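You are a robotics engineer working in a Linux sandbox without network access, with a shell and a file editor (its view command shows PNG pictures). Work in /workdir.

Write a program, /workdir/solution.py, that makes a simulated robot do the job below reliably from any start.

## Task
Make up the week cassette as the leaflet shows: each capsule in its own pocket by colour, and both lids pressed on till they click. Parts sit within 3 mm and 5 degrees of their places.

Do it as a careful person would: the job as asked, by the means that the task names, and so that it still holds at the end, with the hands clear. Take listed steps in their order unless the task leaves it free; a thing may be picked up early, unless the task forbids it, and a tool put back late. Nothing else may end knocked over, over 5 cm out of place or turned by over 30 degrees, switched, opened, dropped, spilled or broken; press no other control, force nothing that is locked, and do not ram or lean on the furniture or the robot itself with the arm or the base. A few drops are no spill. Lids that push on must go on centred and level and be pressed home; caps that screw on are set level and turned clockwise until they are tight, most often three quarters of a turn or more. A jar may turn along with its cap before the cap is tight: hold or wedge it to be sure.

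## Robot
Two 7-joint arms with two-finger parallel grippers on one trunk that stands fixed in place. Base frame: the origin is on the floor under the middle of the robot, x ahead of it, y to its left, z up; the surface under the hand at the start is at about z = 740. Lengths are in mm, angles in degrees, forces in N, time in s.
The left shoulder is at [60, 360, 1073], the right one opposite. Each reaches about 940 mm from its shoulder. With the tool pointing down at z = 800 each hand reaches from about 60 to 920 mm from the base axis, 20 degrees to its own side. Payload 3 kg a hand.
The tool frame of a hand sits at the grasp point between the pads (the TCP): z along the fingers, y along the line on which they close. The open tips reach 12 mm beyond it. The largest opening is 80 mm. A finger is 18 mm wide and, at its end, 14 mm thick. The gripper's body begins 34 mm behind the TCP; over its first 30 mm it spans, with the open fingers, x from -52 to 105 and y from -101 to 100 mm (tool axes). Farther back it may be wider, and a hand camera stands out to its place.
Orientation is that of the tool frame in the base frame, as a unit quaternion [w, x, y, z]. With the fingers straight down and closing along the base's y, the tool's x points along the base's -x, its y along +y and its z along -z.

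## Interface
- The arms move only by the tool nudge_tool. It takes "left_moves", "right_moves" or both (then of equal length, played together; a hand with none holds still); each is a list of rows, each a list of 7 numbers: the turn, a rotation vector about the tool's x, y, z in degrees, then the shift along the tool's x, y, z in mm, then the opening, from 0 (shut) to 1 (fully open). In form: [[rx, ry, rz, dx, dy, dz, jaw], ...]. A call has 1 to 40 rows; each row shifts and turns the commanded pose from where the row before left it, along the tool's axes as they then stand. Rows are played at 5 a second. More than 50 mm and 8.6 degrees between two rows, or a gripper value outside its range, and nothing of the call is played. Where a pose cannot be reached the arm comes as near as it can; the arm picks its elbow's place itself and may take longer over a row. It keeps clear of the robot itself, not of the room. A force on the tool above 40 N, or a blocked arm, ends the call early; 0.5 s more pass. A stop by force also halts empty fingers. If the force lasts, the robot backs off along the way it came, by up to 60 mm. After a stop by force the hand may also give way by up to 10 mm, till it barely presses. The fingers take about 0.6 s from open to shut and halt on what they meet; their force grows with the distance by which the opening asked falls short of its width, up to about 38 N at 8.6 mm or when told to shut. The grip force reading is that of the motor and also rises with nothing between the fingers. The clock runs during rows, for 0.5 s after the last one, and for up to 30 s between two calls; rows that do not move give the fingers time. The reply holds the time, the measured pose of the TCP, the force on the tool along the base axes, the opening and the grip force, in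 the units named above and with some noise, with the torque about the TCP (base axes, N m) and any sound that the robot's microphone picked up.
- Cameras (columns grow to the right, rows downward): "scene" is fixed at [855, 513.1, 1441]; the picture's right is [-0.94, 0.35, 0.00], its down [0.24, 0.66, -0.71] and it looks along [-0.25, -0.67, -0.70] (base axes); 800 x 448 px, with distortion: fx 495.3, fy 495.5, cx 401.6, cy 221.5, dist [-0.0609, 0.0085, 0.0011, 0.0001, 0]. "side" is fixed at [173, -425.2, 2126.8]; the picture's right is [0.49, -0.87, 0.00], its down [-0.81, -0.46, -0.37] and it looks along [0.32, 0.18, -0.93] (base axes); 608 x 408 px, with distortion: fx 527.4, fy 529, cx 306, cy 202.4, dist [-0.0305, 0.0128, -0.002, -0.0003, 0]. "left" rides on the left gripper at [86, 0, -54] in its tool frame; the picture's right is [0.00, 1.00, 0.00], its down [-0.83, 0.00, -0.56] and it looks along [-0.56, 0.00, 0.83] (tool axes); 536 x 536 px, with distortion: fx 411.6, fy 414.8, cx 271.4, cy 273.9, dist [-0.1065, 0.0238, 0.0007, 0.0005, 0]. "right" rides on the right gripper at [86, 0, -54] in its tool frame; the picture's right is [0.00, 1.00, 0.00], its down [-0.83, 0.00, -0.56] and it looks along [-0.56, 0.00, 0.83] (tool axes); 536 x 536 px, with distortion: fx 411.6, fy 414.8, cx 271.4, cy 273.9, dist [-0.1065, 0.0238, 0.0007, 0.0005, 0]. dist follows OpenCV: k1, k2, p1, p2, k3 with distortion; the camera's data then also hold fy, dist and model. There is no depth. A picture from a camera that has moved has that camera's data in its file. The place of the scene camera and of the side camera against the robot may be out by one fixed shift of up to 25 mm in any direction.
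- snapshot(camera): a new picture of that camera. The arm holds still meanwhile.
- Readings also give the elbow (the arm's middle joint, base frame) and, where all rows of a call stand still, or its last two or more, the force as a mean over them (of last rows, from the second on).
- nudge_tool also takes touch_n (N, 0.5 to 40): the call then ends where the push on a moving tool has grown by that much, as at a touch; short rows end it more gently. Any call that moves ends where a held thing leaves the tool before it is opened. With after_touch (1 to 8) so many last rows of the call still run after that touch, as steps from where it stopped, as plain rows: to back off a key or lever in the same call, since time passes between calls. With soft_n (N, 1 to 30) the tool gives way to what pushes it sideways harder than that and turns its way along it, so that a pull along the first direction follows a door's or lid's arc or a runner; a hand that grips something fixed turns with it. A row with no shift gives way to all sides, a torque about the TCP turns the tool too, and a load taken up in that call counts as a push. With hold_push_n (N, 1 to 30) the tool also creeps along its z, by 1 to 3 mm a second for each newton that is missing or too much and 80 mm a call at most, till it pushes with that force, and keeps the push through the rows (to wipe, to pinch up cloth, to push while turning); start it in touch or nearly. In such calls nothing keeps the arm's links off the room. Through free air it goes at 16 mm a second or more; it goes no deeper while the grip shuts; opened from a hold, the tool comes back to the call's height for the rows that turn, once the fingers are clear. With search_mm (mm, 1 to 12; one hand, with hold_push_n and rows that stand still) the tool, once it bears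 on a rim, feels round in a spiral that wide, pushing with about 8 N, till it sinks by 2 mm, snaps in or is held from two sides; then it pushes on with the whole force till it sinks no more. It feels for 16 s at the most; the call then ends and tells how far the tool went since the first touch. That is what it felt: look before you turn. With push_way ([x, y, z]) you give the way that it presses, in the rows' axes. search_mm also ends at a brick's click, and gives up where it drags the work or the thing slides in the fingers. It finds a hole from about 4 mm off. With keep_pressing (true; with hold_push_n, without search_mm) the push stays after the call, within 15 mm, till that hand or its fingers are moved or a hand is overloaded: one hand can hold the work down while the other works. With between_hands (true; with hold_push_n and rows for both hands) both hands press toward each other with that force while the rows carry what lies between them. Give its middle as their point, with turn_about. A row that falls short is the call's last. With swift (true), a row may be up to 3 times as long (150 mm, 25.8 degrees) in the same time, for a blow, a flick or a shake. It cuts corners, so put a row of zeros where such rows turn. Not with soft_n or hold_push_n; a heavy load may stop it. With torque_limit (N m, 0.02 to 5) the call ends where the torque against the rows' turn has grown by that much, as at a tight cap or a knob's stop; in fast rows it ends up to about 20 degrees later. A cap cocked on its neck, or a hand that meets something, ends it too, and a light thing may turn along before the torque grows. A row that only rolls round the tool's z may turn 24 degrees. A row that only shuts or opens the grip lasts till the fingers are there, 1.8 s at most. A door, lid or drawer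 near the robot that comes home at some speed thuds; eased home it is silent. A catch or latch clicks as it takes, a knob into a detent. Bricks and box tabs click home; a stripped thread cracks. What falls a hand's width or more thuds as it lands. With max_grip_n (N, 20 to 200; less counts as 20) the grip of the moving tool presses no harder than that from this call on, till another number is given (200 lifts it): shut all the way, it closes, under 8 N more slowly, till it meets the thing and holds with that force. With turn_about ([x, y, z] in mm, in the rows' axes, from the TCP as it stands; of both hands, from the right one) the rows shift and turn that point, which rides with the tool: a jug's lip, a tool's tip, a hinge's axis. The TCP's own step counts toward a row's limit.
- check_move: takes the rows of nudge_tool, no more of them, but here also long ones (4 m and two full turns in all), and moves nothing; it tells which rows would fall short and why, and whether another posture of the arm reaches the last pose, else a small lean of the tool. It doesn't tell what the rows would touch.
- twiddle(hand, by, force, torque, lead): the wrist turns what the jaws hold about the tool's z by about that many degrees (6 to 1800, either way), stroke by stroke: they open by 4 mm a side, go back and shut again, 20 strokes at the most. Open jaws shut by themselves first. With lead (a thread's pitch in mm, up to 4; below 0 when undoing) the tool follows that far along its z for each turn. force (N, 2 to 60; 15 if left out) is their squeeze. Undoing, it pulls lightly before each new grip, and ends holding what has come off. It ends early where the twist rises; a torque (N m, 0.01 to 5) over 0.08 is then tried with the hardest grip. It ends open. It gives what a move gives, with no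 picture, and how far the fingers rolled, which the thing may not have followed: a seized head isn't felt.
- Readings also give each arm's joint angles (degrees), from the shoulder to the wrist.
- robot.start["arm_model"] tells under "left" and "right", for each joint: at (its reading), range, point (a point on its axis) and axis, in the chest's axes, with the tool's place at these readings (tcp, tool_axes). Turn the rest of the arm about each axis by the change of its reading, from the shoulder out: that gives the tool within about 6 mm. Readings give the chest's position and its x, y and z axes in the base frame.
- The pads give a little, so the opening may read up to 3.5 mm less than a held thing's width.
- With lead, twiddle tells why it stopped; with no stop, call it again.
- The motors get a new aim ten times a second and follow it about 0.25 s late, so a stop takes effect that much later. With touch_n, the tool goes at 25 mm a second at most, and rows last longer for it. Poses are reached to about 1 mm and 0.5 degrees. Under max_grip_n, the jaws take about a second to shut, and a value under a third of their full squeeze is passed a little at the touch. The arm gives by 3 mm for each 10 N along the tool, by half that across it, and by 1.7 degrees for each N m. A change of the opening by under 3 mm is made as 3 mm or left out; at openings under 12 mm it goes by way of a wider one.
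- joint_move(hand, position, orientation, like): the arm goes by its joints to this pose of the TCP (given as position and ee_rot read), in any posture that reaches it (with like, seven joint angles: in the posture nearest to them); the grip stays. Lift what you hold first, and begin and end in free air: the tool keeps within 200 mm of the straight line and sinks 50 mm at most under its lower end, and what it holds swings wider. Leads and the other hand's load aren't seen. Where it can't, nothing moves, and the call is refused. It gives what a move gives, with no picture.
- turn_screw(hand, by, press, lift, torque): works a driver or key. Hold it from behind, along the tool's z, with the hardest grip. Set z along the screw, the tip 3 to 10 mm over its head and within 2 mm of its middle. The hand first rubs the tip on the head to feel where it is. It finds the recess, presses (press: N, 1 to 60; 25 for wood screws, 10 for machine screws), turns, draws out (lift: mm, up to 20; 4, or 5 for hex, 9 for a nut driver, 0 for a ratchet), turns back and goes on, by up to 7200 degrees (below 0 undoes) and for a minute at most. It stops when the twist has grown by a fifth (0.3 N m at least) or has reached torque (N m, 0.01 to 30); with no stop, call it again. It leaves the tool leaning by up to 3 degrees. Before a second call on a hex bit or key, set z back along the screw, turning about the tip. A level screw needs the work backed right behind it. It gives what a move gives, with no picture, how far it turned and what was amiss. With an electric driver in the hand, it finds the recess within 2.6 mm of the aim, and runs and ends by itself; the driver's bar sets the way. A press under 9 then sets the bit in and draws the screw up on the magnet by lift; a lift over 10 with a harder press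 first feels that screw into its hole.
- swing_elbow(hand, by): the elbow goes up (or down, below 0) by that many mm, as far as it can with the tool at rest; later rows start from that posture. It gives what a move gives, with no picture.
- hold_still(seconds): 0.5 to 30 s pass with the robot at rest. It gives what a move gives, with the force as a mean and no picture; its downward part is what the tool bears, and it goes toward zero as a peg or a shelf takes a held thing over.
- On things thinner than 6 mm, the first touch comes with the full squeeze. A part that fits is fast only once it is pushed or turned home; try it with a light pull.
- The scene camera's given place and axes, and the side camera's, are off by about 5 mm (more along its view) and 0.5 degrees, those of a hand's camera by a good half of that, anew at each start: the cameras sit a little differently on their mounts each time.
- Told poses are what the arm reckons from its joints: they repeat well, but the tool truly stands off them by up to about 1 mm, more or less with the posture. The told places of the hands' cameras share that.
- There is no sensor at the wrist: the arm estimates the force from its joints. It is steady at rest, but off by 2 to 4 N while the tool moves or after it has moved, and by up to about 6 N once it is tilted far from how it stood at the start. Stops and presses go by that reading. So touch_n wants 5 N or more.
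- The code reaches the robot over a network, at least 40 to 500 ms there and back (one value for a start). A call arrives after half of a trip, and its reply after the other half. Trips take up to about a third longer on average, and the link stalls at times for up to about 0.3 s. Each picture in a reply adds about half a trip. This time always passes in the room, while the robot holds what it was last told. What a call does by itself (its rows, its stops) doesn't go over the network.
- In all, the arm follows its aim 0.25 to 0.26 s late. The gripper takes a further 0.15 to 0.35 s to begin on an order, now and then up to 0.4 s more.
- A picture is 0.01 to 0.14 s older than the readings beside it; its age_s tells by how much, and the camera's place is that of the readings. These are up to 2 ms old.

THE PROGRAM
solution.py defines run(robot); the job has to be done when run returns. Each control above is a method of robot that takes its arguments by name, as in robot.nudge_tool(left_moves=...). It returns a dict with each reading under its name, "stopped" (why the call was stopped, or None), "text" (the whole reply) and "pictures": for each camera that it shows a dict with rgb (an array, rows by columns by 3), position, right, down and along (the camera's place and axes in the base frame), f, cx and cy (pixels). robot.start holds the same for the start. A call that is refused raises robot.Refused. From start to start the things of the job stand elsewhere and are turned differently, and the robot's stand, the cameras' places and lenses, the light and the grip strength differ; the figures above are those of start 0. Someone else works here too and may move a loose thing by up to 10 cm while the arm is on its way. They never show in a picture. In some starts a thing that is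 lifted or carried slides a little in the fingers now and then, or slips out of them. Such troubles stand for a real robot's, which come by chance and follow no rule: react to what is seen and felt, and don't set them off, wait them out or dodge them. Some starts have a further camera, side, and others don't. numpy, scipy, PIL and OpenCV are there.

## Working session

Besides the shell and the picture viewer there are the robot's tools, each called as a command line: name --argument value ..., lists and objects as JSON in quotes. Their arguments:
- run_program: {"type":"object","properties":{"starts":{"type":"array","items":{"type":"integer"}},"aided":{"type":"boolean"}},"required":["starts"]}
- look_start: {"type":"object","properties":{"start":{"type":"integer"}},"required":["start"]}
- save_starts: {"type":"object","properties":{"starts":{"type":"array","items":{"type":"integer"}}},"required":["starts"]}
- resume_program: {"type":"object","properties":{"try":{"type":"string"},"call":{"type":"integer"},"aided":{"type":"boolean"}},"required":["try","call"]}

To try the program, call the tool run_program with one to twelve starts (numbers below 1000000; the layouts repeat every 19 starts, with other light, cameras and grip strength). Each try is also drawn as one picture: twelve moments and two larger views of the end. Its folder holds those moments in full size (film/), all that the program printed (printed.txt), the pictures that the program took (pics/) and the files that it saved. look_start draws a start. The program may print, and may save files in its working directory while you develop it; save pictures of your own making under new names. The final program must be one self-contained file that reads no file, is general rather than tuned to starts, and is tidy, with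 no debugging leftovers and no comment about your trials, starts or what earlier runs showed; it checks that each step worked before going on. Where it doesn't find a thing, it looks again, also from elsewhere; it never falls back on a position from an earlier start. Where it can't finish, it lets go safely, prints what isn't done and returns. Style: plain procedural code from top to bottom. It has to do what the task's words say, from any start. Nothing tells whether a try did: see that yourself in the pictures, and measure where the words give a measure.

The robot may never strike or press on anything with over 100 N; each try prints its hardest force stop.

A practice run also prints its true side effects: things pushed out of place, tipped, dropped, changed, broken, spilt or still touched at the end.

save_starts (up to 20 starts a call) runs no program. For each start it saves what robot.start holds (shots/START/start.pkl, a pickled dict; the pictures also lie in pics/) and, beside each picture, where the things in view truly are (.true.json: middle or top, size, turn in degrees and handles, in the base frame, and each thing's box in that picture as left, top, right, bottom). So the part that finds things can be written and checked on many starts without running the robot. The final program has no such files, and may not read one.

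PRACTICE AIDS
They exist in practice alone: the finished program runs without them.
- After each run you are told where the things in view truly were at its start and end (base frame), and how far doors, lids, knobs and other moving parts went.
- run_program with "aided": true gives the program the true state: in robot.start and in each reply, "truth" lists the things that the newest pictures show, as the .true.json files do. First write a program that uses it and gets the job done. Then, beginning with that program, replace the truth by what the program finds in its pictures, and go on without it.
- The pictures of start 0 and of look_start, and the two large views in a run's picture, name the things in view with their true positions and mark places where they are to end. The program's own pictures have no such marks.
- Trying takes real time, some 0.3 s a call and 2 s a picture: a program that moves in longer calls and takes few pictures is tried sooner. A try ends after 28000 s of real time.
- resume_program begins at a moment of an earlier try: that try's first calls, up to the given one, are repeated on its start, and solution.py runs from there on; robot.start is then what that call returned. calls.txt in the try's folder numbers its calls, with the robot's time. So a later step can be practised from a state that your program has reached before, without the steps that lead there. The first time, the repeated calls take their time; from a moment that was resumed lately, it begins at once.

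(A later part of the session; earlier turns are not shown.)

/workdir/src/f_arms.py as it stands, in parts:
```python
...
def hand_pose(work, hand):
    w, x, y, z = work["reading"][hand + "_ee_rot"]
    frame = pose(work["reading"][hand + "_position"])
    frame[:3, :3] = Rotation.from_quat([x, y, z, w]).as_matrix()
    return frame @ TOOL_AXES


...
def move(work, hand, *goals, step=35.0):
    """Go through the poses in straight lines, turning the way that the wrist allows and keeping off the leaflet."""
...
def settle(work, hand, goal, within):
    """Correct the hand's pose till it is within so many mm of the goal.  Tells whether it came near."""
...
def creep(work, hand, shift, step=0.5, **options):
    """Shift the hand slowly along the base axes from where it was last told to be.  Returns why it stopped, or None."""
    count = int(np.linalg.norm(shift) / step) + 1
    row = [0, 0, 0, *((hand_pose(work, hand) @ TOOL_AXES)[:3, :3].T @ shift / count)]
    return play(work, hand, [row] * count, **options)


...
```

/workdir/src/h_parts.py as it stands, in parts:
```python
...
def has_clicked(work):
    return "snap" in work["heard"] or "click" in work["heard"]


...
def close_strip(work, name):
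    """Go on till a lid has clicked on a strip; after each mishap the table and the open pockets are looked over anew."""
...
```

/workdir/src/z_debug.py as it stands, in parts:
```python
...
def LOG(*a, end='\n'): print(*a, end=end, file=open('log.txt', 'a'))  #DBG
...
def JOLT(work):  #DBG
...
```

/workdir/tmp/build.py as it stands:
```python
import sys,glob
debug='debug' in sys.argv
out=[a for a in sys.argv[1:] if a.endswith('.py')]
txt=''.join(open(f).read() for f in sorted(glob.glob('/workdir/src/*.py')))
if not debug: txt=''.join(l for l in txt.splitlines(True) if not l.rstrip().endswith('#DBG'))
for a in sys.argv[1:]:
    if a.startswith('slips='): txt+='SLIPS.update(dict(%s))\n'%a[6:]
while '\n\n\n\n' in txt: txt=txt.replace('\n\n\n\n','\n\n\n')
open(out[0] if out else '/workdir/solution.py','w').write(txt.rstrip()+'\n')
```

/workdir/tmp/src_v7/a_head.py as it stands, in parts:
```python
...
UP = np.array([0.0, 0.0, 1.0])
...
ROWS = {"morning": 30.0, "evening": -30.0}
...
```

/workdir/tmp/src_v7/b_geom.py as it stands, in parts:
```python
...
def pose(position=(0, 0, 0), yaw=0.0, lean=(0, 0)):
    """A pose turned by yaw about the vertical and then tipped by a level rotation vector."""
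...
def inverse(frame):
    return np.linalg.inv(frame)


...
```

```bash
cd /workdir && cat src/i_caps.py; cat tmp/ev.py; ls runs | tail -30
```

```text
# ---------------------------------------------------------------- capsules

def capsule_distance(frame, points):
    """How far points lie from a capsule's skin, seen from above."""
    return box_distance(frame, (CAPSULE_CORE, 0), points) - CAPSULE_RADIUS


def ground_height(work, points, skip, margin=1.4):
    """The height of the highest thing at or right beside each point; the capsule skip is left out."""
    height = np.full(points.shape[:-1], TABLE)
    if work["mat"] is not None:
        distance = box_distance(work["mat"], np.subtract(MAT, 10), points) - 10
        height[distance < margin] = TABLE + RIM_HEIGHT
        height[distance < -RIM_WIDTH - margin] = TABLE + MAT_FLOOR
    boxes = footprints(work) + [(work["cassette"] @ seat_of(name), STRIP) for name in work["seated"]]
    boxes += [(raised(lid, HANDLE_HEIGHT), HANDLE) for lid in work["lids"]]
    for frame, half in boxes:
        height = np.maximum(height, np.where(box_distance(frame, half, points) < margin, frame[2, 3], 0))
    low, high = points.reshape(-1, 3).min(axis=0) - 20, points.reshape(-1, 3).max(axis=0) + 20
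    for other in work["capsules"]:
        if other is not skip and np.all((low < other["pose"][:3, 3])[:2] & (other["pose"][:3, 3] < high)[:2]):
            near = capsule_distance(other["pose"], points) < margin + 1
            height = np.maximum(height, np.where(near, other["pose"][2, 3] + CAPSULE_RADIUS, 0))
    return height


def finger_soles(shut, opening):
    """Points of the fingers' ends on their way between two openings, in the frame of the hand."""
    reach = np.linspace(shut / 2, opening / 2 + FINGER_THICKNESS, 9)
    return grid(np.linspace(-0.5, 0.5, 5) * FINGER_WIDTH, np.concatenate([reach, -reach]), -FINGER_TIP)


def plan_grasp(work, hand, capsule, near_yaw=None):
    """The best way to take a capsule past the rim and its neighbours: by its sides and deep, where there is room.

    Returns its cost, the hand's pose, the opening and how far the tips reach under the capsule's middle.
    """
    centre, options = capsule["pose"][:3, 3], []
    misses = [yaw_of(miss) for other, miss in work["misses"] if other == hand and np.linalg.norm(miss[:2, 3] - centre[:2]) < 12]
    along_walls = [wrap(yaw_of(work[key]) + side - yaw_of(capsule["pose"]), 180) for key in ("mat", "cassette") for side in (0, 90)]
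    for turn in [*range(-75, 105, 15), *along_walls]:
        extent = 2 * (CAPSULE_RADIUS + CAPSULE_CORE * abs(np.sin(np.radians(turn))))
        for yaw in yaw_of(capsule["pose"]) + turn + np.array([0, 180]):
            if near_yaw is not None and abs(wrap(yaw - near_yaw)) > 20:
                continue
            base_cost = np.interp(abs(turn), range(0, 105, 15), TURN_COSTS)
            base_cost += sum(2 + 3 * (abs(wrap(miss - yaw, 180)) < 35) for miss in misses)
            for lean in leanings(work, hand, capsule["pose"]):
                frame = pose(centre, yaw, lean) @ pose((0, 0, FINGER_TIP))
                cost = base_cost + strain(work, hand, raised(frame, -3))
                for play_room in (4.5, 2.5) if cost < np.inf else ():
                    shifts = grid((0, 3, -3, 6, -6, 7.3, -7.3), (0, play_room - 2, 2 - play_room), 0)
                    opening = extent + 2 * play_room
                    soles = carry(frame, finger_soles(extent, opening) + shifts[:, None])
                    options.append((cost + (4.5 - play_room) / 2, frame, opening, shifts, soles))
    if not options:
        return np.inf, None, 0, 0
    soles = np.array([option[4] for option in options])
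    clearance = 0.6 - 0.4 * min(len(misses), 2)
    depths = np.minimum((soles[..., 2] - ground_height(work, soles, capsule)).min(axis=2) - clearance, 3.8)
    costs = np.array([cost + shifts[:, 0] ** 2 / 12 + np.abs(shifts[:, 1]) / 3 for cost, _, _, shifts, _ in options])
    costs += np.minimum(2.5 * (3.8 - depths) ** 2, 10 - depths) + 20 * np.minimum(depths, 0) ** 2
    best, place = np.unravel_index(np.argmin(costs), costs.shape)
    _, frame, opening, shifts, _ = options[best]
    depth = depths[best, place]
    return costs[best, place], frame @ pose(shifts[place] - depth * UP), opening, depth


def plan_release(work, hand, held, place, yaws):
    """The cost and the pose of a hand that holds the capsule over a place, along one of the yaws, tips just clear."""
    options = []
    for yaw in yaws:
        for lean in leanings(work, hand, place):
            frame = pose((0, 0, 0), yaw - yaw_of(held), lean)
            lowest = carry(frame, finger_soles(0, 34))[:, 2].min()
            frame[:3, 3] = place[:3, 3] - carry(frame, held[:3, 3]) * (1, 1, 0) - lowest * UP
            options.append((strain(work, hand, frame), frame))
    return min(options, key=lambda option: option[0])


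def pocket_pose(work, name, index):
    return work["cassette"] @ seat_of(name) @ pose((POCKETS[index], 0, 0), 90)


def plan_filling(work, hand, held, name, index):
    pocket = raised(pocket_pose(work, name, index), 1.5)
    return plan_release(work, hand, held, pocket, yaw_of(pocket) + np.array([0, 180]))


def forget(work, capsule):
    work["capsules"] = [other for other in work["capsules"] if other is not capsule]


def close_in_on(work, hand, capsule):
    """Bring the hand over a capsule, looking twice on the way.  Returns the capsule as seen from there, or None."""
    work["opening"][hand] = 40
    if not travel(work, hand, raised(plan_grasp(work, hand, capsule)[1], 70)):
        return None
    first = look(work, hand)
    note_capsules(work, [without_sheet(work, first)])
    alike = [other for other in work["capsules"] if other["colour"] == capsule["colour"]
             and np.linalg.norm(other["pose"][:2, 3] - capsule["pose"][:2, 3]) < 12]
    capsule = alike[0] if alike else capsule
    work["capsules"] = apart([capsule] + work["capsules"])
    _, grasp, work["opening"][hand], _ = plan_grasp(work, hand, capsule)
    if grasp is None or not move(work, hand, raised(grasp, 70), raised(grasp, 24)):
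        return None
    second = look(work, hand)
    starts = [capsule["pose"] @ pose(shift) for shift in grid((0, 3, -3), (0, 3, -3), 0)]
    frame, share, _ = best_fit([first, second], capsule_outline, starts, (3, 3, 1, 0.01, 3, 8), (3, 1.5, 1), 0.85)
    LOG('capsule', hand, capsule["colour"], PS(frame), round(share, 2), TRUE(work, 'capsule', frame), '' if alike else 'UNSEEN')  #DBG
    if share < 0.7 or not alike and judge_capsule(second, frame)[0] != capsule["colour"]:
        forget(work, capsule)
        return None
    if abs(frame[2, 3] - capsule["pose"][2, 3]) < 1.8:
        frame = pose((*frame[:2, 3], capsule["pose"][2, 3]), yaw_of(frame))
        frame, _, _ = fit_outline([second], capsule_outline, frame, (3, 3, 0.01, 0.01, 0.01, 8), (2, 1.5, 1))
    capsule["pose"] = frame
    return capsule


def pick_capsule(work, hand, capsule):
    """Take up the capsule under the hand.  Returns its pose in the hand, or None."""
    _, grasp, opening, depth = plan_grasp(work, hand, capsule, yaw_of(hand_pose(work, hand)))
    if grasp is None:
        return None
    LOG('  grasp', PS(inverse(capsule["pose"]) @ grasp), 'open', round(opening, 1), 'depth', round(depth, 1))  #DBG
    work["opening"][hand] = opening
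    if not move(work, hand, raised(grasp, 13)) or not settle(work, hand, raised(grasp, 13), 0.7):
        return None
    touched = lower(work, hand, hand_pose(work, hand)[2, 3] - grasp[2, 3], 5)
    if not touched and 0.4 < hand_pose(work, hand)[2, 3] - grasp[2, 3] < 1.6:
        lower(work, hand, hand_pose(work, hand)[2, 3] - grasp[2, 3], 5)
    held = inverse(hand_pose(work, hand)) @ capsule["pose"]
    LOG('  held', PS(held), end=' ')  #DBG
    if hand_pose(work, hand)[2, 3] > grasp[2, 3] + 1.5:
        LOG('STOPPED HIGH')  #DBG
        return None
    set_fingers(work, hand, 0)
    LOG(grip_width(work, hand))  #DBG
    if not (holds_capsule(work, hand) and rise(work, hand, max(TABLE + 55, grasp[2, 3] + 20)) and holds_capsule(work, hand)):
        set_fingers(work, hand, opening)
        return None
    forget(work, capsule)
    yaw = 0.0 if grip_width(work, hand) < 13 else wrap(yaw_of(held), 180)
    return pose((held[0, 3], 0, held[2, 3]), yaw, lean_of(held))


def holds_capsule(work, hand):
    return work["opening"][hand] == 0 and 6.5 < grip_width(work, hand) < 27


def let_go(work, hand):
    set_fingers(work, hand, grip_width(work, hand) + 9)


def free_place(work, hand, half):
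    """The nearest flat and free place of that half size that both arms reach with ease."""
    spots = grid(np.arange(430, 700, 10), np.arange(-120, 200, 10), 0)
    around = ground_height(work, spots[:, None] + grid(*[np.arange(-size, size + 1, 4) for size in half], 0), None, 3.0)
    reach = np.max([np.linalg.norm((spots - shoulder)[:, :2], axis=1) for shoulder in work["shoulder"].values()], axis=0)
    costs = np.linalg.norm((spots - hand_pose(work, hand)[:3, 3])[:, :2], axis=1) + 10 * np.maximum(reach - 735, 0)
    best = np.argmin(costs + 1e4 * (np.ptp(around, axis=1) > 0) + 1e4 * (around[:, 0] > TABLE + MAT_FLOOR))
    return pose(spots[best] + around[best, 0] * UP)


def lay_down(work, hand, held, colour):
    """Lay the held capsule on a free place.  Tells whether it got there."""
    place = free_place(work, hand, (32, 32))
    _, goal = plan_release(work, hand, held, place, np.arange(-20, 21, 10))
    goal = raised(goal, max(0.9, place[2, 3] + CAPSULE_RADIUS + 0.2 - (goal @ held)[2, 3]))
    move(work, hand, *way_round(work, hand, raised(goal, TABLE + 55 - goal[2, 3])), raised(goal, 13))
    arrived = holds_capsule(work, hand)
    if arrived:
        lower(work, hand, hand_pose(work, hand)[2, 3] - goal[2, 3], 5)
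        frame = hand_pose(work, hand) @ held
        work["capsules"].append({"pose": pose((*frame[:2, 3], place[2, 3] + CAPSULE_RADIUS), yaw_of(frame)),
                                 "colour": colour})
    let_go(work, hand)
    rise(work, hand, TABLE + 70)
    return arrived


def way_round(work, hand, goal):
    """The shortest way to a pose that keeps a capsule from passing over the cassette, as far as that can be done."""
    x, y, z = carry(inverse(work["cassette"]), goal[:3, 3])
    end, side = np.add(CASSETTE, 16) * (1, np.sign(y))
    detours = [[], [(x, side)]]
    for sign in (1, -1):
        detours += [[(sign * end, side)], [(sign * end, side), (x, side)], [(sign * end, -side), (sign * end, side)],
                    [(sign * end, -side), (sign * end, side), (x, side)]]
    options = []
    for detour in detours:
        way = [shifted(goal, carry(work["cassette"], (*point, z)) - goal[:3, 3]) for point in detour] + [goal]
        corners = np.array([frame[:3, 3] for frame in [hand_pose(work, hand)] + way])
        points = np.linspace(corners[:-1], corners[1:], 50)
        risk = 1 + 15 * (box_distance(work["cassette"], CASSETTE, points) < 10)
        length = np.sum(risk.mean(axis=0) * np.linalg.norm(np.diff(corners, axis=0), axis=1))
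        options.append((length + 40 * sum(strain(work, hand, frame) for frame in way[:-1]), way))
    return min(options, key=lambda option: option[0])[1]


def drop_in(work, hand, held, name, index):
    """Carry the held capsule to its pocket and let it go there."""
    for attempt in range(3):
        cost, goal = plan_filling(work, hand, held, name, index)
        if cost == np.inf or not move(work, hand, *way_round(work, hand, raised(goal, 22))) or not holds_capsule(work, hand):
            return
        view = look(work, hand)
        if not track_cassette(work, [hiding(view, carry(view["hand"] @ held, grid((-16, 16), (-6, 6), (-6, 6))))]):
            return
        frame, share, _ = fit_outline([from_hand(dict(view, free=view["whole"]))], capsule_outline, held,
                                      (3, 0.3, 0.7, 0.01, 3, 3), (3.5, 2, 1))
        LOG('  in hand', PS(frame), round(share, 2))  #DBG
        if share < 0.7 or np.linalg.norm(lean_of(frame)) > 20:
            return
        held = frame
        cost, goal = plan_filling(work, hand, held, name, index)
        if cost == np.inf or not move(work, hand, raised(goal, 7)):
            return
        if settle(work, hand, raised(goal, 7), 0.9) and holds_capsule(work, hand):
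            lower(work, hand, hand_pose(work, hand)[2, 3] - goal[2, 3], 4)
            let_go(work, hand)
            return


def view_pocket(work, hand, name, index):
    """A close view of a pocket, with the cassette's place brought up to date; None if the cassette is not found."""
    for attempt in range(3):
        pocket = pocket_pose(work, name, index)
        stands = [pocket @ pose(yaw=yaw) @ pose((ahead, 0, height), 0, (0, tip))
                  for ahead, height, tip in ((35, 40, 0), (15, 55, 0), (0, 76, 0), (-15, 55, -15)) for yaw in (0, 180)]
        travel(work, hand, min(stands, key=lambda stand: strain(work, hand, stand) + stand[2, 3] / 15))
        view = look(work, hand)
        if track_cassette(work, [view]):
            return view
        if not find_cassette_again(work, hand):
            break
    return None


def pocket_content(work, view, name, index):
    """The colour of the capsule that lies in a pocket, "empty", or None where that is not clear."""
    pocket = pocket_pose(work, name, index)
    inside = colour_at([view], carry(pocket, grid(np.arange(-6, 7, 2), (-2, -1, 0, 1, 2), CAPSULE_SEAT + 2)))
    ground = colour_at([view], carry(pocket, grid(np.arange(-10, 11, 4), (-11, 11), 0)))
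    if inside is None or ground is None:
        return None
    LOG('  pocket', name, index, np.log(inside / inside[1]), round(np.log(inside.mean() / ground.mean()), 2), capsule_colour(inside, 0.78 * ground), REL(work, pocket))  #DBG
    return "empty" if hue_of(inside) == name else capsule_colour(inside, 0.78 * ground)


def lies_well(work, view, name, index):
    """Whether the capsule in a pocket lies straight, with its far end on the floor and not up on the rim."""
    pocket = pocket_pose(work, name, index)
    far = -np.sign(carry(inverse(pocket), view["camera"][:3, 3])[0])
    end = colour_at([view], carry(pocket, grid(far * np.arange(7, 10), (-1.5, 0, 1.5), CAPSULE_SEAT)))
    rim = [colour_at([view], carry(pocket, grid(far * 16, y + np.arange(-1, 1.1, 0.5), 0))) for y in range(-6, 7, 3)]
    if end is not None and hue_of(end) == name or any(colour is not None and hue_of(colour) != name for colour in rim):
        LOG('  skew NOT FLAT', REL(work, pocket))  #DBG
        return False
    frame, _, _ = fit_outline([view], capsule_outline, raised(pocket, CAPSULE_SEAT), (2, 1, 0.1, 0.01, 0.01, 0.01), (3, 1.5, 1))
    LOG('  skew', capsule_skew(view, frame), PS(inverse(pocket) @ frame), REL(work, pocket))  #DBG
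    return abs(capsule_skew(view, frame)) < 3


def plan_stroke(work, hand, name, index):
    """A pose in which an edge of the shut fingers lies along a pocket's capsule, and the way across it from there."""
    options = []
    for yaw in (0, 180):
        pocket = pocket_pose(work, name, index) @ pose(yaw=yaw)
        for side in (1, -1):
            frame = pocket @ pose((0, 6.5 * side, -3), 0, (-20 * side, 0)) @ pose((0, -FINGER_THICKNESS * side, FINGER_TIP))
            options.append((strain(work, hand, frame), frame, -side * pocket[:3, 1]))
    return min(options, key=lambda option: option[0])


def straighten(work, name, index):
    """Roll a capsule that lies askew against its pocket's side till it lies straight."""
    hand = min(SIDES, key=lambda hand: plan_stroke(work, hand, name, index)[0] + 2 * (hand != work["busy"]))
    for stroke in range(6):
        view = view_pocket(work, hand, name, index)
        cost, frame, across = plan_stroke(work, hand, name, index)
        if view is None or cost == np.inf or lies_well(work, view, name, index):
            return
        set_fingers(work, hand, 0)
        if travel(work, hand, raised(frame, 12)) and settle(work, hand, raised(frame, 12), 0.5):
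            lower(work, hand, 13.5, 10, 14)
            LOG('  stroke', hand, PS(inverse(frame) @ hand_pose(work, hand)), round(hand_pose(work, hand)[2, 3] - frame[2, 3], 1), work["reading"][hand + "_force"], end=' ')  #DBG
            axes = (hand_pose(work, hand) @ TOOL_AXES)[:3, :3].T
            play(work, hand, [[0, 0, 0, *(axes @ step)] for step in [-UP] + [across] * 6])
            LOG('->', round(hand_pose(work, hand)[2, 3] - frame[2, 3], 1), work["reading"][hand + "_force"])  #DBG
        rise(work, hand, TABLE + 70)
        work["opening"][hand] = 18


def choose_capsule(work, name, index):
    """The hand and the capsule to go on with, and whether that hand also reaches the pocket."""
    filling = {hand: plan_filling(work, hand, pose((0, 0, -9)), name, index)[0] for hand in SIDES}
    options = []
    for capsule in work["capsules"]:
        if capsule["colour"] == work["plan"][name][index]:
            for hand in SIDES:
                direct = filling[hand] <= max(5, min(filling.values()))
                cost = plan_grasp(work, hand, capsule)[0] + (filling[hand] if direct else 12) + 2 * (hand != work["busy"])
                cost += max(0, box_distance(work["mat"], MAT, capsule["pose"][:3, 3]) - 150) / 5
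                if cost < np.inf:
                    options.append((cost, hand, capsule, direct))
    return min(options, key=lambda option: option[0])[1:] if options else None


def bring_capsule(work, name, index):
    """Take a capsule of the pocket's colour there, or to a place from which that is easier.  False after a mishap."""
    choice = choose_capsule(work, name, index)
    if choice is None:
        return False
    hand, capsule, direct = choice
    place = capsule["pose"][:3, 3]
    capsule = close_in_on(work, hand, capsule)
    held = None if capsule is None else pick_capsule(work, hand, capsule)
    if held is None:
        work["misses"].append((hand, pose(place, yaw_of(hand_pose(work, hand)))))
        return False
    if not direct or FINGER_TIP + held[2, 3] < 2 or grip_width(work, hand) > 13:
        return lay_down(work, hand, held, capsule["colour"])
    drop_in(work, hand, held, name, index)
    if holds_capsule(work, hand):
        lay_down(work, hand, held, capsule["colour"])
        return False
    view = view_pocket(work, hand, name, index)
    content = None if view is None else pocket_content(work, view, name, index)
    if content in ("empty", None):
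        return False
    work["filled"][name, index] = content
    if not lies_well(work, view, name, index):
        straighten(work, name, index)
    return True


def fill_pocket(work, name, index):
    """Go on till a capsule lies in the pocket; after each mishap the whole table is looked over anew."""
    mishaps = 0
    for attempt in range(20):
        if (name, index) in work["filled"] or mishaps > 7:
            break
        if not bring_capsule(work, name, index):
            LOG('MISHAP')  #DBG
            mishaps += 1
            take_stock(work, mishaps)
            check_pockets(work)


def check_pockets(work):
    """Look into all pockets and note what lies in them."""
    hand = min(SIDES, key=lambda hand: plan_filling(work, hand, pose((0, 0, -9)), "morning", 3)[0])
    work["opening"][hand] = 80
    for name in ROWS:
        for middle, indices in ((1, (0, 1, 2)), (4, (3, 4, 5, 6))):
            view = view_pocket(work, hand, name, middle)
            for index in indices if view is not None else ():
                content = pocket_content(work, view, name, index)
                if content == "empty":
                    work["filled"].pop((name, index), None)
                elif content:
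                    work["filled"][name, index] = content
import sys,re,pickle,glob,numpy as np
PLAN={'morning':'moringa beetroot moringa beetroot moringa calcium calcium'.split(),'evening':'black calcium black beetroot black moringa black'.split()}
def w(a,p): return (a+p/2)%p-p/2
def judge(T):
    out=[]; c=[t for t in T if 'cassette' in t['name']][-1]; a=np.radians(c['yaw']); R=np.array([[np.cos(a),np.sin(a)],[-np.sin(a),np.cos(a)]])
    loc=lambda t:R@(np.array(t['centre'][:2])-c['centre'][:2])
    worst=[0,0]; n=0
    for t in T:
        p=loc(t)
        if 'strip' in t['name']:
            d=p-(-4,30 if 'morning' in t['name'] else -30)
            if np.hypot(*d)>2.5 or abs(w(t['yaw']-c['yaw'],360))>2 or abs(t['centre'][2]-755)>.6: out.append('STRIP %s %s'%(t['name'],d))
        if 'capsule' in t['name']:
            row='morning' if p[1]>0 else 'evening'; i=int(round(p[0]/22))+3; d=p-(22*(i-3),30*np.sign(p[1])); s=w(t['yaw']-c['yaw']-90,180); n+=1
            if not 0<=i<7 or PLAN[row][i]!=t['name'].split()[0] or t['centre'][2]!=758 or np.hypot(*d)>3 or abs(s)>4: out.append('CAPSULE %s %s%d %s z%d skew %d'%(t['name'],row,i,d.round(1),t['centre'][2],s))
            worst=[max(worst[0],np.hypot(*d)),max(worst[1],abs(s))]
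    return '%d capsules, worst %.1f mm %d deg '%(n,*worst)+' | '.join(out)
if __name__=='__main__':
  for d in sys.argv[1:]:
    f=open(d+'/views.pkl','rb'); E=[]
    while True:
        try: e=pickle.load(f); E.append(e['truth'])
        except EOFError: break
    T=[]
    for tr in E[:-3:-1]:
        for t in tr:
            if not any(u['name']==t['name'] and np.linalg.norm(np.subtract(u['centre'],t['centre']))<6 for u in T): T.append(t)
    log=open(d+'/log.txt').read()
    print(d[5:],judge(T),'; mishaps',log.count('MISHAP'),'strokes',log.count('stroke'),'snaps',log.count('heard snap'),'real slips',log.count('left the tool')-0,'fake',log.count('FAKE'))
020_start8
020_start9
021_start0
022_start8
023_start38
023_start39
023_start40
023_start41
023_start42
023_start43
023_start44
023_start45
023_start46
023_start47
023_start48
023_start49
024_start50
024_start51
024_start52
024_start53
024_start54
024_start55
024_start56
024_start58
025_start50
026_start50
027_start50
028_start50
029_start50
030_start50
```

```bash
cd /workdir && python3 tmp/ev.py runs/023_start* runs/024_start* | cut -c1-220; for d in runs/023_start* runs/024_start*; do echo "== $d: $(sed -n '/=== lids/,$p' $d/log.txt | grep -E 'lowered|felt|down' | cut -c1-70 | tr '\n' '|' | cut -c1-260)"; done
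```

```text
023_start38 13 capsules, worst 2.4 mm 2 deg  ; mishaps 0 strokes 1 snaps 2 real slips 0 fake 0
023_start39 13 capsules, worst 2.8 mm 7 deg CAPSULE calcium capsule evening1 [-0.2  0.2] z758 skew 6 | CAPSULE black seed capsule evening4 [-0.9 -2.6] z758 skew -7 ; mishaps 0 strokes 1 snaps 2 real slips 0 fake 0
023_start40 13 capsules, worst 2.1 mm 2 deg  ; mishaps 0 strokes 1 snaps 2 real slips 0 fake 0
023_start41 13 capsules, worst 3.0 mm 2 deg CAPSULE calcium capsule morning6 [0.3 3. ] z758 skew 0 ; mishaps 1 strokes 1 snaps 2 real slips 1 fake 0
023_start42 13 capsules, worst 2.3 mm 2 deg  ; mishaps 0 strokes 1 snaps 2 real slips 0 fake 0
023_start43 13 capsules, worst 2.4 mm 3 deg  ; mishaps 1 strokes 0 snaps 2 real slips 0 fake 0
023_start44 13 capsules, worst 2.1 mm 2 deg  ; mishaps 2 strokes 7 snaps 2 real slips 0 fake 0
023_start45 13 capsules, worst 2.5 mm 2 deg  ; mishaps 4 strokes 1 snaps 2 real slips 2 fake 0
023_start46 13 capsules, worst 2.4 mm 2 deg  ; mishaps 0 strokes 1 snaps 2 real slips 0 fake 0
023_start47 13 capsules, worst 3.2 mm 2 deg CAPSULE black seed capsule evening0 [1.5 2.9] z758 skew 0 ; mishaps 3 strokes 1 snaps 2 real slips 0 fake 0
023_start48 13 capsules, worst 2.2 mm 1 deg  ; mishaps 0 strokes 2 snaps 2 real slips 0 fake 0
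023_start49 13 capsules, worst 1.9 mm 2 deg  ; mishaps 1 strokes 0 snaps 2 real slips 0 fake 0
024_start50 13 capsules, worst 2.6 mm 6 deg CAPSULE calcium capsule morning6 [-0.8 -0.9] z758 skew -6 | CAPSULE black seed capsule evening6 [0.3 1.4] z758 skew 5 ; mishaps 1 strokes 1 snaps 2 real slips 1 fake 0
024_start51 13 capsules, worst 2.3 mm 4 deg  ; mishaps 0 strokes 3 snaps 2 real slips 0 fake 0
024_start52 13 capsules, worst 1.9 mm 3 deg  ; mishaps 2 strokes 2 snaps 2 real slips 0 fake 0
024_start53 13 capsules, worst 3.0 mm 1 deg CAPSULE calcium capsule evening1 [ 2.6 -1.6] z758 skew 0 ; mishaps 1 strokes 1 snaps 2 real slips 0 fake 0
024_start54 13 capsules, worst 1.8 mm 3 deg  ; mishaps 0 strokes 0 snaps 2 real slips 0 fake 0
024_start55 13 capsules, worst 2.3 mm 2 deg  ; mishaps 2 strokes 2 snaps 2 real slips 1 fake 0
024_start56 13 capsules, worst 2.1 mm 3 deg  ; mishaps 1 strokes 2 snaps 2 real slips 0 fake 0
024_start58 13 capsules, worst 3.1 mm 2 deg CAPSULE moringa capsule evening5 [-1.7 -2.5] z758 skew 0 ; mishaps 0 strokes 3 snaps 2 real slips 0 fake 0
== runs/023_start38: lowered (0.5 -0.3 0.4 y0.2 l0.3,-0.0) [2.7, -1.6, 0.9] None|lowered (0.9 0.2 0.0 y-0.4 l-0.1,0.3) [1.8, 0.0, 0.9] None|
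== runs/023_start39: lowered (-0.9 0.4 0.1 y-0.0 l-0.0,0.1) [-0.3, 1.1, 1.0] None|lowered (-0.4 -0.5 3.7 y-0.4 l0.3,-0.1) [0.2, 0.4, -0.3] None|
== runs/023_start40: lowered (0.1 -0.4 0.3 y-0.2 l-0.1,-0.2) [-1.1, -0.3, 5.5] None|lowered (-0.3 0.3 1.7 y-0.0 l-0.0,-0.6) [0.5, 0.6, 1.5] None|lowered (0.1 -0.4 0.1 y-0.1 l-0.1,-0.1) [1.2, 0.9, 1.6] None|
== runs/023_start41: lowered (-0.3 -0.1 -0.1 y-0.0 l-0.1,-0.2) [-0.1, 0.9, 1.0] None|lowered (0.1 0.4 2.1 y-0.3 l0.1,0.3) [0.2, -0.5, 1.2] None|
== runs/023_start42: lowered (0.2 0.2 0.6 y-0.2 l-0.0,0.1) [-1.2, -0.6, 2.7] None|lowered (0.9 0.0 6.6 y0.3 l-0.2,-0.0) [-3.6, -2.7, 2.1] None|lowered (-1.1 0.2 6.8 y0.3 l-0.2,-0.0) [-2.3, -1.3, 2.2] None|lowered (1.4 0.3 6.7 y0.3 l-0.2,-0.0) [-2.6, -0.3, 2.2] None|lowered (0.3 1.
== runs/023_start43: lowered (-0.0 0.1 1.0 y0.4 l-0.2,0.2) [1.6, -1.1, -2.7] None|lowered (1.2 0.2 0.5 y-0.1 l0.0,0.2) [-0.5, 0.7, 4.3] None|
== runs/023_start44: lowered (-0.0 -0.2 1.3 y-0.3 l0.4,-0.2) [0.7, -0.2, 1.4] None|lowered (0.7 0.0 0.1 y0.2 l-0.2,0.7) [0.5, -0.6, 6.1] None|
== runs/023_start45: lowered (-0.4 0.6 0.2 y0.1 l0.2,-0.2) [-1.5, -1.9, 1.6] None|lowered (0.7 0.6 0.9 y-0.0 l-0.2,-0.1) [0.1, -2.0, 2.0] None|
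== runs/023_start46: lowered (0.6 0.3 -0.2 y-0.1 l-0.0,-0.3) [-1.5, 0.2, 4.7] None|lowered (0.1 0.4 1.1 y-0.2 l0.0,-0.4) [0.8, 0.5, 2.0] None|
== runs/023_start47: lowered (0.5 -0.6 0.7 y-0.0 l-0.0,-0.0) [1.3, 1.5, 1.1] None|lowered (0.5 0.3 0.0 y-0.3 l-0.2,0.2) [0.9, 0.1, 2.3] None|
== runs/023_start48: lowered (0.8 -0.4 1.0 y0.1 l0.3,-0.1) [-0.7, -0.4, 0.8] None|lowered (0.4 0.1 0.8 y-0.0 l0.1,0.1) [-1.5, -0.2, 0.0] None|
== runs/023_start49: lowered (0.5 -0.3 0.8 y-0.1 l-0.3,-0.0) [2.6, 0.5, 3.3] None|lowered (-0.3 -0.1 0.9 y0.2 l-0.3,0.0) [1.8, 0.4, 3.3] None|
== runs/024_start50: lowered (1.1 0.2 1.8 y0.0 l0.1,-0.1) [-0.3, -1.6, 1.1] None|lowered (0.3 0.1 0.9 y-0.2 l0.0,-0.3) [-1.5, -1.9, -0.1] None|
== runs/024_start51: lowered (-0.2 -0.2 0.6 y-0.1 l-0.1,0.1) [-0.6, 0.7, 0.4] None|lowered (0.6 -0.2 -0.3 y0.1 l-0.1,0.6) [-0.6, 1.0, 6.2] None|
== runs/024_start52: lowered (0.2 -0.8 0.7 y-0.1 l0.0,-0.0) [0.6, 0.3, 1.1] None|lowered (-0.2 -0.0 1.6 y0.1 l-0.1,-0.1) [0.1, -0.3, 1.0] None|
== runs/024_start53: lowered (0.3 -0.4 0.8 y0.3 l-0.1,-0.3) [0.0, -0.8, 4.3] None|lowered (0.1 -0.4 0.2 y-0.0 l-0.1,-0.1) [0.5, -1.5, 2.5] None|
== runs/024_start54: lowered (-0.4 -0.0 3.3 y0.2 l0.0,-0.2) [0.3, 0.2, -0.4] None|lowered (-2.6 -0.6 1.4 y0.2 l0.0,-0.3) [1.1, 0.3, 1.1] None|lowered (-0.5 0.4 -2.8 y0.2 l-0.2,-0.1) [0.0, 1.0, 0.4] None|lowered (0.6 -0.1 0.6 y0.0 l-0.1,0.0) [-0.8, 0.0, 1.4] None|lowered (-0.5 -0.1
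== runs/024_start55: lowered (0.2 0.1 1.1 y0.1 l0.1,0.1) [-0.1, 0.1, 0.4] None|lowered (-0.1 -0.2 0.5 y0.0 l-0.2,0.1) [-0.1, 0.7, 0.5] None|
== runs/024_start56: lowered (0.5 -0.5 1.4 y-0.0 l0.1,0.1) [1.3, 0.4, 1.3] None|lowered (0.5 0.6 1.6 y0.0 l0.0,0.3) [1.0, 0.4, 0.6] None|
== runs/024_start58: lowered (-0.6 0.3 1.0 y-0.4 l0.3,-0.1) [1.0, -0.3, -0.9] None|lowered (0.2 0.0 0.3 y-0.3 l0.2,0.1) [0.2, 0.0, -1.0] None|
```

```bash
cd /workdir && grep -E "lowered|pressed|eased|opened|JOLT|held|strip under|SET|heard" runs/030_start50/log.txt | cut -c1-170 | head -70
```

```text
   #3 held (1.7 0.0 -14.7 y0.0 l0.0,-0.1) 0.82 (2.8 -0.2 -14.4 y-0.3 l-0.1,0.1) 0.96
   #4 held (2.8 -0.2 -14.4 y-0.3 l-0.1,0.1) 0.84 (2.8 -0.2 -14.7 y0.1 l-0.1,-1.0) 0.82
   #5 held (2.8 -0.2 -14.4 y-0.3 l-0.1,0.1) 1.0 (4.7 -0.0 -15.3 y-0.2 l-0.1,0.5) 0.96
strip under lid (-0.5 -0.2 0.1 y-0.2 l-0.0,-0.0) 0.86 
lowered (2.2 0.1 0.6 y0.1 l0.0,-0.1) [0.2, -1.7, -0.4] 
lowered (0.8 -0.3 0.6 y0.1 l0.0,-0.1) [-0.3, -1.4, -1.2] 
lowered (-1.4 0.6 0.4 y0.1 l0.1,0.3) [-0.7, 1.1, -0.3] JOLT M6:0>-2
lowered (0.7 -0.1 -1.6 y0.1 l-0.2,0.0) [-2.1, -0.7, 3.0] 
heard snap
pressed 7.6 1.1 [-8.6, -2.7, 20.1] 
eased 1.0 [-2.1, -0.7, 3.8] 
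opened 
   #8 held (1.3 0.0 -15.0 y0.0 l0.0,0.1) 0.85 (2.4 -0.3 -14.8 y-0.1 l-0.1,0.3) 0.97
   #9 held (2.4 -0.3 -14.8 y-0.1 l-0.1,0.3) 0.53 (1.4 -0.9 -17.8 y-0.8 l-0.3,-1.9) 0.92
   #10 held (1.4 -0.9 -17.8 y-0.8 l-0.3,-1.9) 0.81 (1.6 -0.5 -19.4 y-0.3 l-0.1,1.2) 0.86
strip under lid (-0.0 0.0 -0.0 y0.1 l-0.0,-0.0) 0.77 
lowered (2.8 -0.1 5.7 y-0.1 l0.2,-0.2) [0.8, -0.7, 1.2] 
lowered (0.6 -0.1 3.4 y-0.0 l-0.2,0.0) [-1.6, -1.3, 1.9] 
lowered (-1.1 0.1 3.1 y-0.0 l0.2,0.0) [-1.4, -1.0, 0.2] 
lowered (0.3 -0.5 3.4 y-0.0 l-0.1,0.2) [-1.9, 0.3, -0.7] 
lowered (2.4 1.5 7.6 y-0.1 l-0.1,-0.3) [-0.5, -1.1, -2.0] 
lowered (0.5 1.3 3.5 y0.1 l0.1,0.2) [0.1, -1.0, 0.1] 
lowered (-0.8 1.1 3.0 y-0.3 l0.2,0.2) [-0.3, -2.4, -1.3] 
lowered (0.3 1.0 3.4 y-0.3 l0.2,0.2) [0.4, -1.9, -0.4] 
lowered (1.8 -1.4 8.2 y0.2 l-0.0,0.0) [-0.8, -2.0, -0.5] 
lowered (0.1 -2.2 7.1 y0.1 l0.2,-0.2) [-0.8, -0.8, -0.8] 
lowered (-0.2 -0.9 3.4 y-0.0 l-0.1,-0.3) [-0.2, 0.3, 0.1] JOLT E1:2>0 JOLT E4:1>-1
lowered (0.5 -1.3 3.4 y0.1 l-0.1,-0.3) [-0.5, -0.6, 0.9] 
SET ASIDE (630.0 -50.0 751.5 y0.0 l0.0,0.0)
   #20 held (2.2 0.0 -15.0 y0.0 l0.0,0.2) 0.82 (1.4 -0.2 -14.6 y0.1 l0.0,-0.0) 0.92
   #21 held (2.2 0.0 -15.0 y0.0 l0.0,0.2) 0.74 (4.0 0.2 -16.1 y0.3 l0.1,0.8) 0.91
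   #22 held (4.0 0.2 -16.1 y0.3 l0.1,0.8) 0.88 (3.3 0.1 -15.4 y-0.0 l-0.2,0.9) 0.93
strip under lid (0.1 -0.2 -0.1 y0.2 l-0.0,0.0) 0.97 
lowered (2.2 0.1 -1.1 y0.0 l-0.3,0.2) [0.4, -0.3, 4.0] JOLT E1:0>-6
lowered (1.3 -0.1 -1.4 y-0.0 l0.1,0.1) [-1.6, -2.0, 3.9] 
lowered (-0.1 -0.5 0.6 y-0.0 l0.4,-0.0) [0.3, -1.7, -2.0] JOLT E5:0>-3 JOLT M2:0>2 JOLT E1:-5>1
lowered (0.4 0.2 -1.5 y0.0 l-0.4,0.2) [0.5, -2.5, 3.5] 
heard snap
pressed 9.5 1.4 [-5.2, -2.5, 21.0] 
eased 1.2 [1.6, -1.2, 3.5] 
opened 
```

```bash
cd /workdir && cat tmp/dev.py tmp/drv_lid.py tmp/drv_scan.py; cat tmp/ed.py; grep -c . runs/024_start53/log.txt; sed -n '/=== lids/,$p' runs/024_start53/log.txt | cut -c1-150
```

```text
# usage: dev.py RUN VIEW driver.py  -> solution.py that resumes with the state of that view; prints the call number
import sys,base64,subprocess
exec(open('/workdir/tmp/lib.py').read())
run,n,drv=sys.argv[1],int(sys.argv[2]),sys.argv[3]
e=loadviews(run)[n]; st=dict(e['state'])
calls=[l.split()[0] for l in open(f'/workdir/runs/{run}/calls.txt') if 'snapshot' in l]
def lit(o):
    if isinstance(o,np.ndarray): return 'np.array(%r)'%o.tolist()
    if isinstance(o,dict): return '{'+','.join(f'{k!r}:{lit(v)}' for k,v in o.items())+'}'
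    if isinstance(o,(list,tuple)): return ('[%s]' if isinstance(o,list) else '(%s,)')%','.join(map(lit,o))
    return repr(o) if not isinstance(o,np.generic) else repr(o.item())
subprocess.run(['python3','/workdir/tmp/build.py','debug'])
open('/workdir/solution.py','a').write(f'''

def run(robot):
    work = dict(robot=robot, reading=robot.start, busy={e['hand']!r}, opening={{h: robot.start[h + '_width'] for h in SIDES}}, capsules=[], misses=[], doubts=[], closed=set(), heard='',
                shoulder={{h: np.array([60., 360. * SIDES[h], 1073.]) for h in SIDES}},
                plan={{'morning': 'green red green red green white white'.split(), 'evening': 'black white black red black green black'.split()}})
    work.update({lit(st)})
    HOOK(work)
    drive(work, {e['hand']!r})

'''+open(drv).read())
print('resume',run,'call',calls[n-1],'hand',e['hand'])
def drive(work, hand):
    LOG('=== lids')
    for name in ROWS: LOG('closed', close_strip(work, name))
    FINAL(work)
def CAPS(work, tag):
    T = work['reading'].get('truth') or []
    c = [t for t in T if 'cassette' in t['name']]
    s = ''
    if c:
        F = pose(c[0]['centre'], c[0]['yaw']); out = {}
        for t in T:
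            p = carry(inverse(F), t['centre'])
            if 'capsule' in t['name']:
                i = int(round(p[0] / 22)) + 3
                out[('M' if p[1] > 0 else 'E') + str(i)] = '%.0f,%.0f,%d' % (p[0] - 22 * (i - 3), p[1] - 30 * np.sign(p[1]), wrap(t['yaw'] - c[0]['yaw'] - 90, 180))
            if 'strip' in t['name']: out['s' + t['name'][0]] = '%d,%d,%d,t%d' % (*t['centre'], t['tilt'])
        out['c'] = '%d,%d,%d' % tuple(c[0]['centre'])
        old = DBS.get('caps', {}); DBS['caps'] = out
        ang = lambda v: int(v.split(',')[2])
        d = [ang(v) - ang(old[k]) for k, v in out.items() if k[0] in 'ME' and k in old]
        if DBS.get('short'): return LOG(tag, 'f', np.round(work['reading']['right_force']).astype(int), 'c', out['c'][:8], 'sm', out['sm'][:8], 'dang', [a for a in d if abs(a) > 1], 'max', max(abs(ang(v)) for k, v in out.items() if k[0] in 'ME'))
        s = ' '.join('%s:%s' % (k, v) for k, v in sorted(out.items()) if old.get(k) != v)
    LOG(tag, PS(hand_pose(work, 'right')), np.array(work['reading']['right_force']), np.array(work['reading']['right_torque']), s)

def drive(work, hand):
    name = 'morning'; held = pose((1.0, -0.2, -15.0)); DBS['short'] = 1
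    target = inverse(work["cassette"]) @ easiest(work, hand, work["cassette"] @ raised(seat_of(name), LID_SEAT))
    work['cassette'] = pose((617.4, -259.1, 754.6), 12.7)
    seat0 = work['cassette'] @ target @ inverse(held)
    move(work, hand, raised(seat0, 24)); CAPS(work, 'start')
    P = np.zeros(2)
    for x, y, step in [(0, 0, .4), (2, 0, .4), (-2, 0, .4), (0, 1.7, .4), (0, -1.7, .4), (2, 1, .4), (-2, -1, .4), (-2, 1, .4), (2, -1, .4), (2, 0, 1.3), (-2, 0, 1.3), (0, 1.7, 1.3), (0, -1.7, 1.3), (2, 1, 1.3), (-2, -1, 1.3), (-2, 1, 1.3), (2, -1, 1.3)]:
        seat = seat0 @ pose((P[0] + x, P[1] + y, 0))
        move(work, hand, raised(seat, 8)); settle(work, hand, raised(seat, 8), 0.4)
        play(work, hand, [[0, 0, 0, 0, 0, step]] * int(12 / step), touch_n=7)
        e = (inverse(seat0) @ hand_pose(work, hand))[:3, 3]
        CAPS(work, '@%s %s %s got %s' % (x, y, step, (e - (*P, 0)).round(1)))
        if e[2] < 1.3: P = e[:2]
        play(work, hand, [[0, 0, 0, 0, 0, -0.5]] * 16); CAPS(work, '@      up')
def sub(f,a,b,cnt=1):
    f='/workdir/src/'+f+'.py'; s=open(f).read(); assert s.count(a)>=1,(f,a); open(f,'w').write(s.replace(a,b,cnt))
def cut(f,start,end,new):
    f='/workdir/src/'+f+'.py'; s=open(f).read(); i=s.index(start); j=s.index(end,i) if end else len(s); open(f,'w').write(s[:i]+new+s[j:])
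246
=== lids 694.6
   #101 part (736.0 -348.7 747.8 y83.2 l0.5,-1.0) 1.11 T[676 -97 755 y-33 t0]
   #102 part (734.4 -351.3 751.6 y82.8 l-0.2,0.8) 0.98 T[676 -97 755 y-33 t0]
grasp (-0.8 -0.1 0.1 y-0.2 l-0.1,0.3)
   #103 held (5.5 0.0 -15.0 y0.0 l0.0,-0.3) 0.95 (5.0 -0.3 -14.4 y0.1 l-0.2,-0.7) 0.95
   #104 held (5.5 0.0 -15.0 y0.0 l0.0,-0.3) 0.98 (4.8 0.3 -15.5 y-0.3 l0.1,-3.8) 0.95
   #105 held (5.5 0.0 -15.0 y0.0 l0.0,-0.3) 1.0 (5.4 0.2 -15.4 y0.0 l0.1,-2.2) 0.96
cassette (695.1 -75.1 754.5 y-33.4 l-0.2,-0.0) 0.94 0.58 pol 0.94 first 1.88 T[695 -74 747 y-34 t0]
strip under lid (0.3 0.0 0.1 y0.1 l-0.0,-0.0) 0.85
settle 0.39 0.47
stopped right in row 10 (right hand): touch (716.5 -52.8 782.4 y146.9 l0.1,-0.1)
lowered (0.3 -0.4 0.8 y0.3 l-0.1,-0.3) [0.0, -0.8, 4.3] None
stopped right in row 10 (right hand): touch (716.5 -52.4 781.8 y146.9 l0.1,-0.1)
pressed 18 (0.5 -0.7 0.2 y0.3 l-0.1,-0.3) [0.6, -0.5, 4.2]
stopped right in row 15 (right hand): touch (717.3 -52.7 779.6 y146.6 l0.2,-0.3)
pressed 28 (-0.3 -0.9 -2.0 y0.0 l-0.3,-0.2) [0.2, -1.5, 6.5]
heard snap
stopped right in row 18 (right hand): the force on the tool passed its limit at 42 N (the readings are from after the stop); the commanded pose is now
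pressed 37 (-0.6 -1.4 -3.4 y-0.1 l-0.4,-0.1) [-1.5, -1.8, 7.6]
   #106 part (805.2 -357.6 748.1 y83.3 l0.4,-0.9) 1.13 T[676 -97 755 y-33 t0]
   #107 part (803.8 -360.4 751.3 y82.8 l-0.2,0.4) 1.02 T[676 -97 755 y-33 t0]
grasp (0.0 0.4 0.3 y-0.0 l0.1,0.1)
   #108 held (4.7 0.0 -15.2 y0.0 l0.0,-0.1) 0.97 (4.2 -0.3 -14.3 y-0.1 l-0.1,-0.5) 0.96
   #109 held (4.7 0.0 -15.2 y0.0 l0.0,-0.1) 0.98 (4.4 -0.8 -16.4 y0.4 l-0.3,-1.0) 0.97
   #110 held (4.7 0.0 -15.2 y0.0 l0.0,-0.1) 0.97 (4.6 0.0 -18.9 y-0.3 l-0.0,-2.9) 0.9
cassette (695.6 -75.3 754.3 y-33.5 l-0.0,0.1) 0.94 0.59 pol 0.86 first 1.8 T[696 -74 747 y-34 t0]
strip under lid (0.1 0.2 0.3 y0.2 l0.0,-0.0) 0.87
settle 0.78 0.2
stopped right in row 10 (right hand): touch (683.2 -102.4 782.0 y146.6 l0.1,-0.1)
lowered (0.1 -0.4 0.2 y-0.0 l-0.1,-0.1) [0.5, -1.5, 2.5] None
stopped right in row 9 (right hand): touch (683.5 -102.0 781.8 y146.6 l0.1,-0.1)
pressed 18 (0.1 -0.9 0.0 y-0.0 l-0.1,-0.1) [0.6, -1.6, 3.4]
heard snap
stopped right in row 15 (right hand): touch (684.2 -102.0 778.2 y146.6 l0.1,-0.0)
pressed 28 (-0.5 -1.2 -3.6 y-0.0 l-0.1,-0.2) [0.5, -1.7, 5.6]
   #111 final lid morning (0.4 0.6 1.8 y0.0 l1.1,0.0) 0.92
   #112 final lid evening (0.6 1.2 1.5 y0.2 l0.0,0.1) 0.82
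```

```bash
cd /workdir && cat > tmp/drv_sw.py <<'EOF'
def ease_on(work, hand, seat):
    for rep in range(10):
        step = (1.3, 0.5)[rep % 2]; out = []
        for x in (1.9, 0.5, -0.9, 0):
            above = seat @ pose((x, 0, 8))
            if hand_pose(work, hand)[2, 3] < above[2, 3] - 1:
                creep(work, hand, (above[2, 3] - hand_pose(work, hand)[2, 3]) * UP)
            up = JOLT(work)
            move(work, hand, above); settle(work, hand, above, 0.45)
            st = creep(work, hand, -13 * UP, step, touch_n=7)
            e = (inverse(seat) @ hand_pose(work, hand))[:3, 3]
            out.append('%s(%.1f %.1f %.1f)%s%s' % ('UP' + up if up else '', *e, '' if st else '!', JOLT(work)))
            if has_clicked(work): LOG('SW', step, *out, 'CLICK'); return True
        LOG('SW', step, *out)
    return True

def drive(work, hand):
    LOG('=== lids')
    for name in ROWS: LOG('closed', close_strip(work, name))
EOF
n=$(python3 -c "
import re,sys
s=open('/workdir/runs/024_start53/log.txt').read(); print(re.findall(r'#(\d+) ',s[:s.index('=== lids')])[-1])"); python3 tmp/dev.py 024_start53 $n tmp/drv_sw.py
```

```text
resume 024_start53 call 416 hand right
```

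resume_program --try "024_start53" --call 416 --aided true

```text
start 53: the program ran to its end; ended at 1755 s after 558 calls; force stops 0; side effects: none; picture: runs/031_start53/film.png
truly, at the start (base frame, mm): week cassette middle [695.0, -74.0, 747.0], turned -34.0 degrees; morning strip middle [598.0, -330.0, 753.0], turned -97.0 degrees; moringa capsule middle [607.0, 222.0, 749.0], turned -126.0 degrees; beetroot capsule middle [760.0, 219.0, 749.0], turned 6.0 degrees; moringa capsule middle [605.0, 137.0, 749.0], turned -30.0 degrees; beetroot capsule middle [759.0, 169.0, 749.0], turned 6.0 degrees; moringa capsule middle [552.0, 101.0, 745.0], turned 127.0 degrees; calcium capsule middle [820.0, 218.0, 749.0], turned -8.0 degrees; calcium capsule middle [811.0, 141.0, 749.0], turned -100.0 degrees; evening strip middle [666.0, -339.0, 753.0], turned -97.0 degrees; black seed capsule middle [701.0, 270.0, 749.0], turned -8.0 degrees; calcium capsule middle [831.0, 257.0, 749.0], turned 36.0 degrees; black seed capsule middle [700.0, 220.0, 749.0], turned -8.0 degrees; beetroot capsule middle [755.0, 246.0, 749.0], turned -168.0 degrees; black seed capsule middle [699.0, 170.0, 749.0], turned -8.0 degrees; moringa capsule middle [553.0, 235.0, 745.0], turned -63.0 degrees
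truly, at the end (base frame, mm): week cassette middle [694.0, -74.0, 747.0], turned -33.0 degrees; morning strip middle [707.0, -47.0, 755.0], turned -33.0 degrees; moringa capsule middle [715.0, -123.0, 758.0], turned -123.0 degrees; beetroot capsule middle [710.0, -51.0, 758.0], turned -124.0 degrees; moringa capsule middle [729.0, -62.0, 758.0], turned -123.0 degrees; beetroot capsule middle [674.0, -26.0, 758.0], turned -123.0 degrees; moringa capsule middle [656.0, -14.0, 758.0], turned 57.0 degrees; calcium capsule middle [746.0, -74.0, 758.0], turned -123.0 degrees; calcium capsule middle [642.0, -74.0, 758.0], turned -123.0 degrees; evening strip middle [675.0, -97.0, 755.0], turned -33.0 degrees; black seed capsule middle [625.0, -62.0, 758.0], turned -123.0 degrees; calcium capsule middle [764.0, -86.0, 758.0], turned -123.0 degrees; black seed capsule middle [661.0, -86.0, 758.0], turned -123.0 degrees; beetroot capsule middle [678.0, -100.0, 758.0], turned 57.0 degrees; black seed capsule middle [696.0, -111.0, 758.0], turned -123.0 degrees; moringa capsule middle [692.0, -39.0, 758.0], turned -123.0 degrees
```

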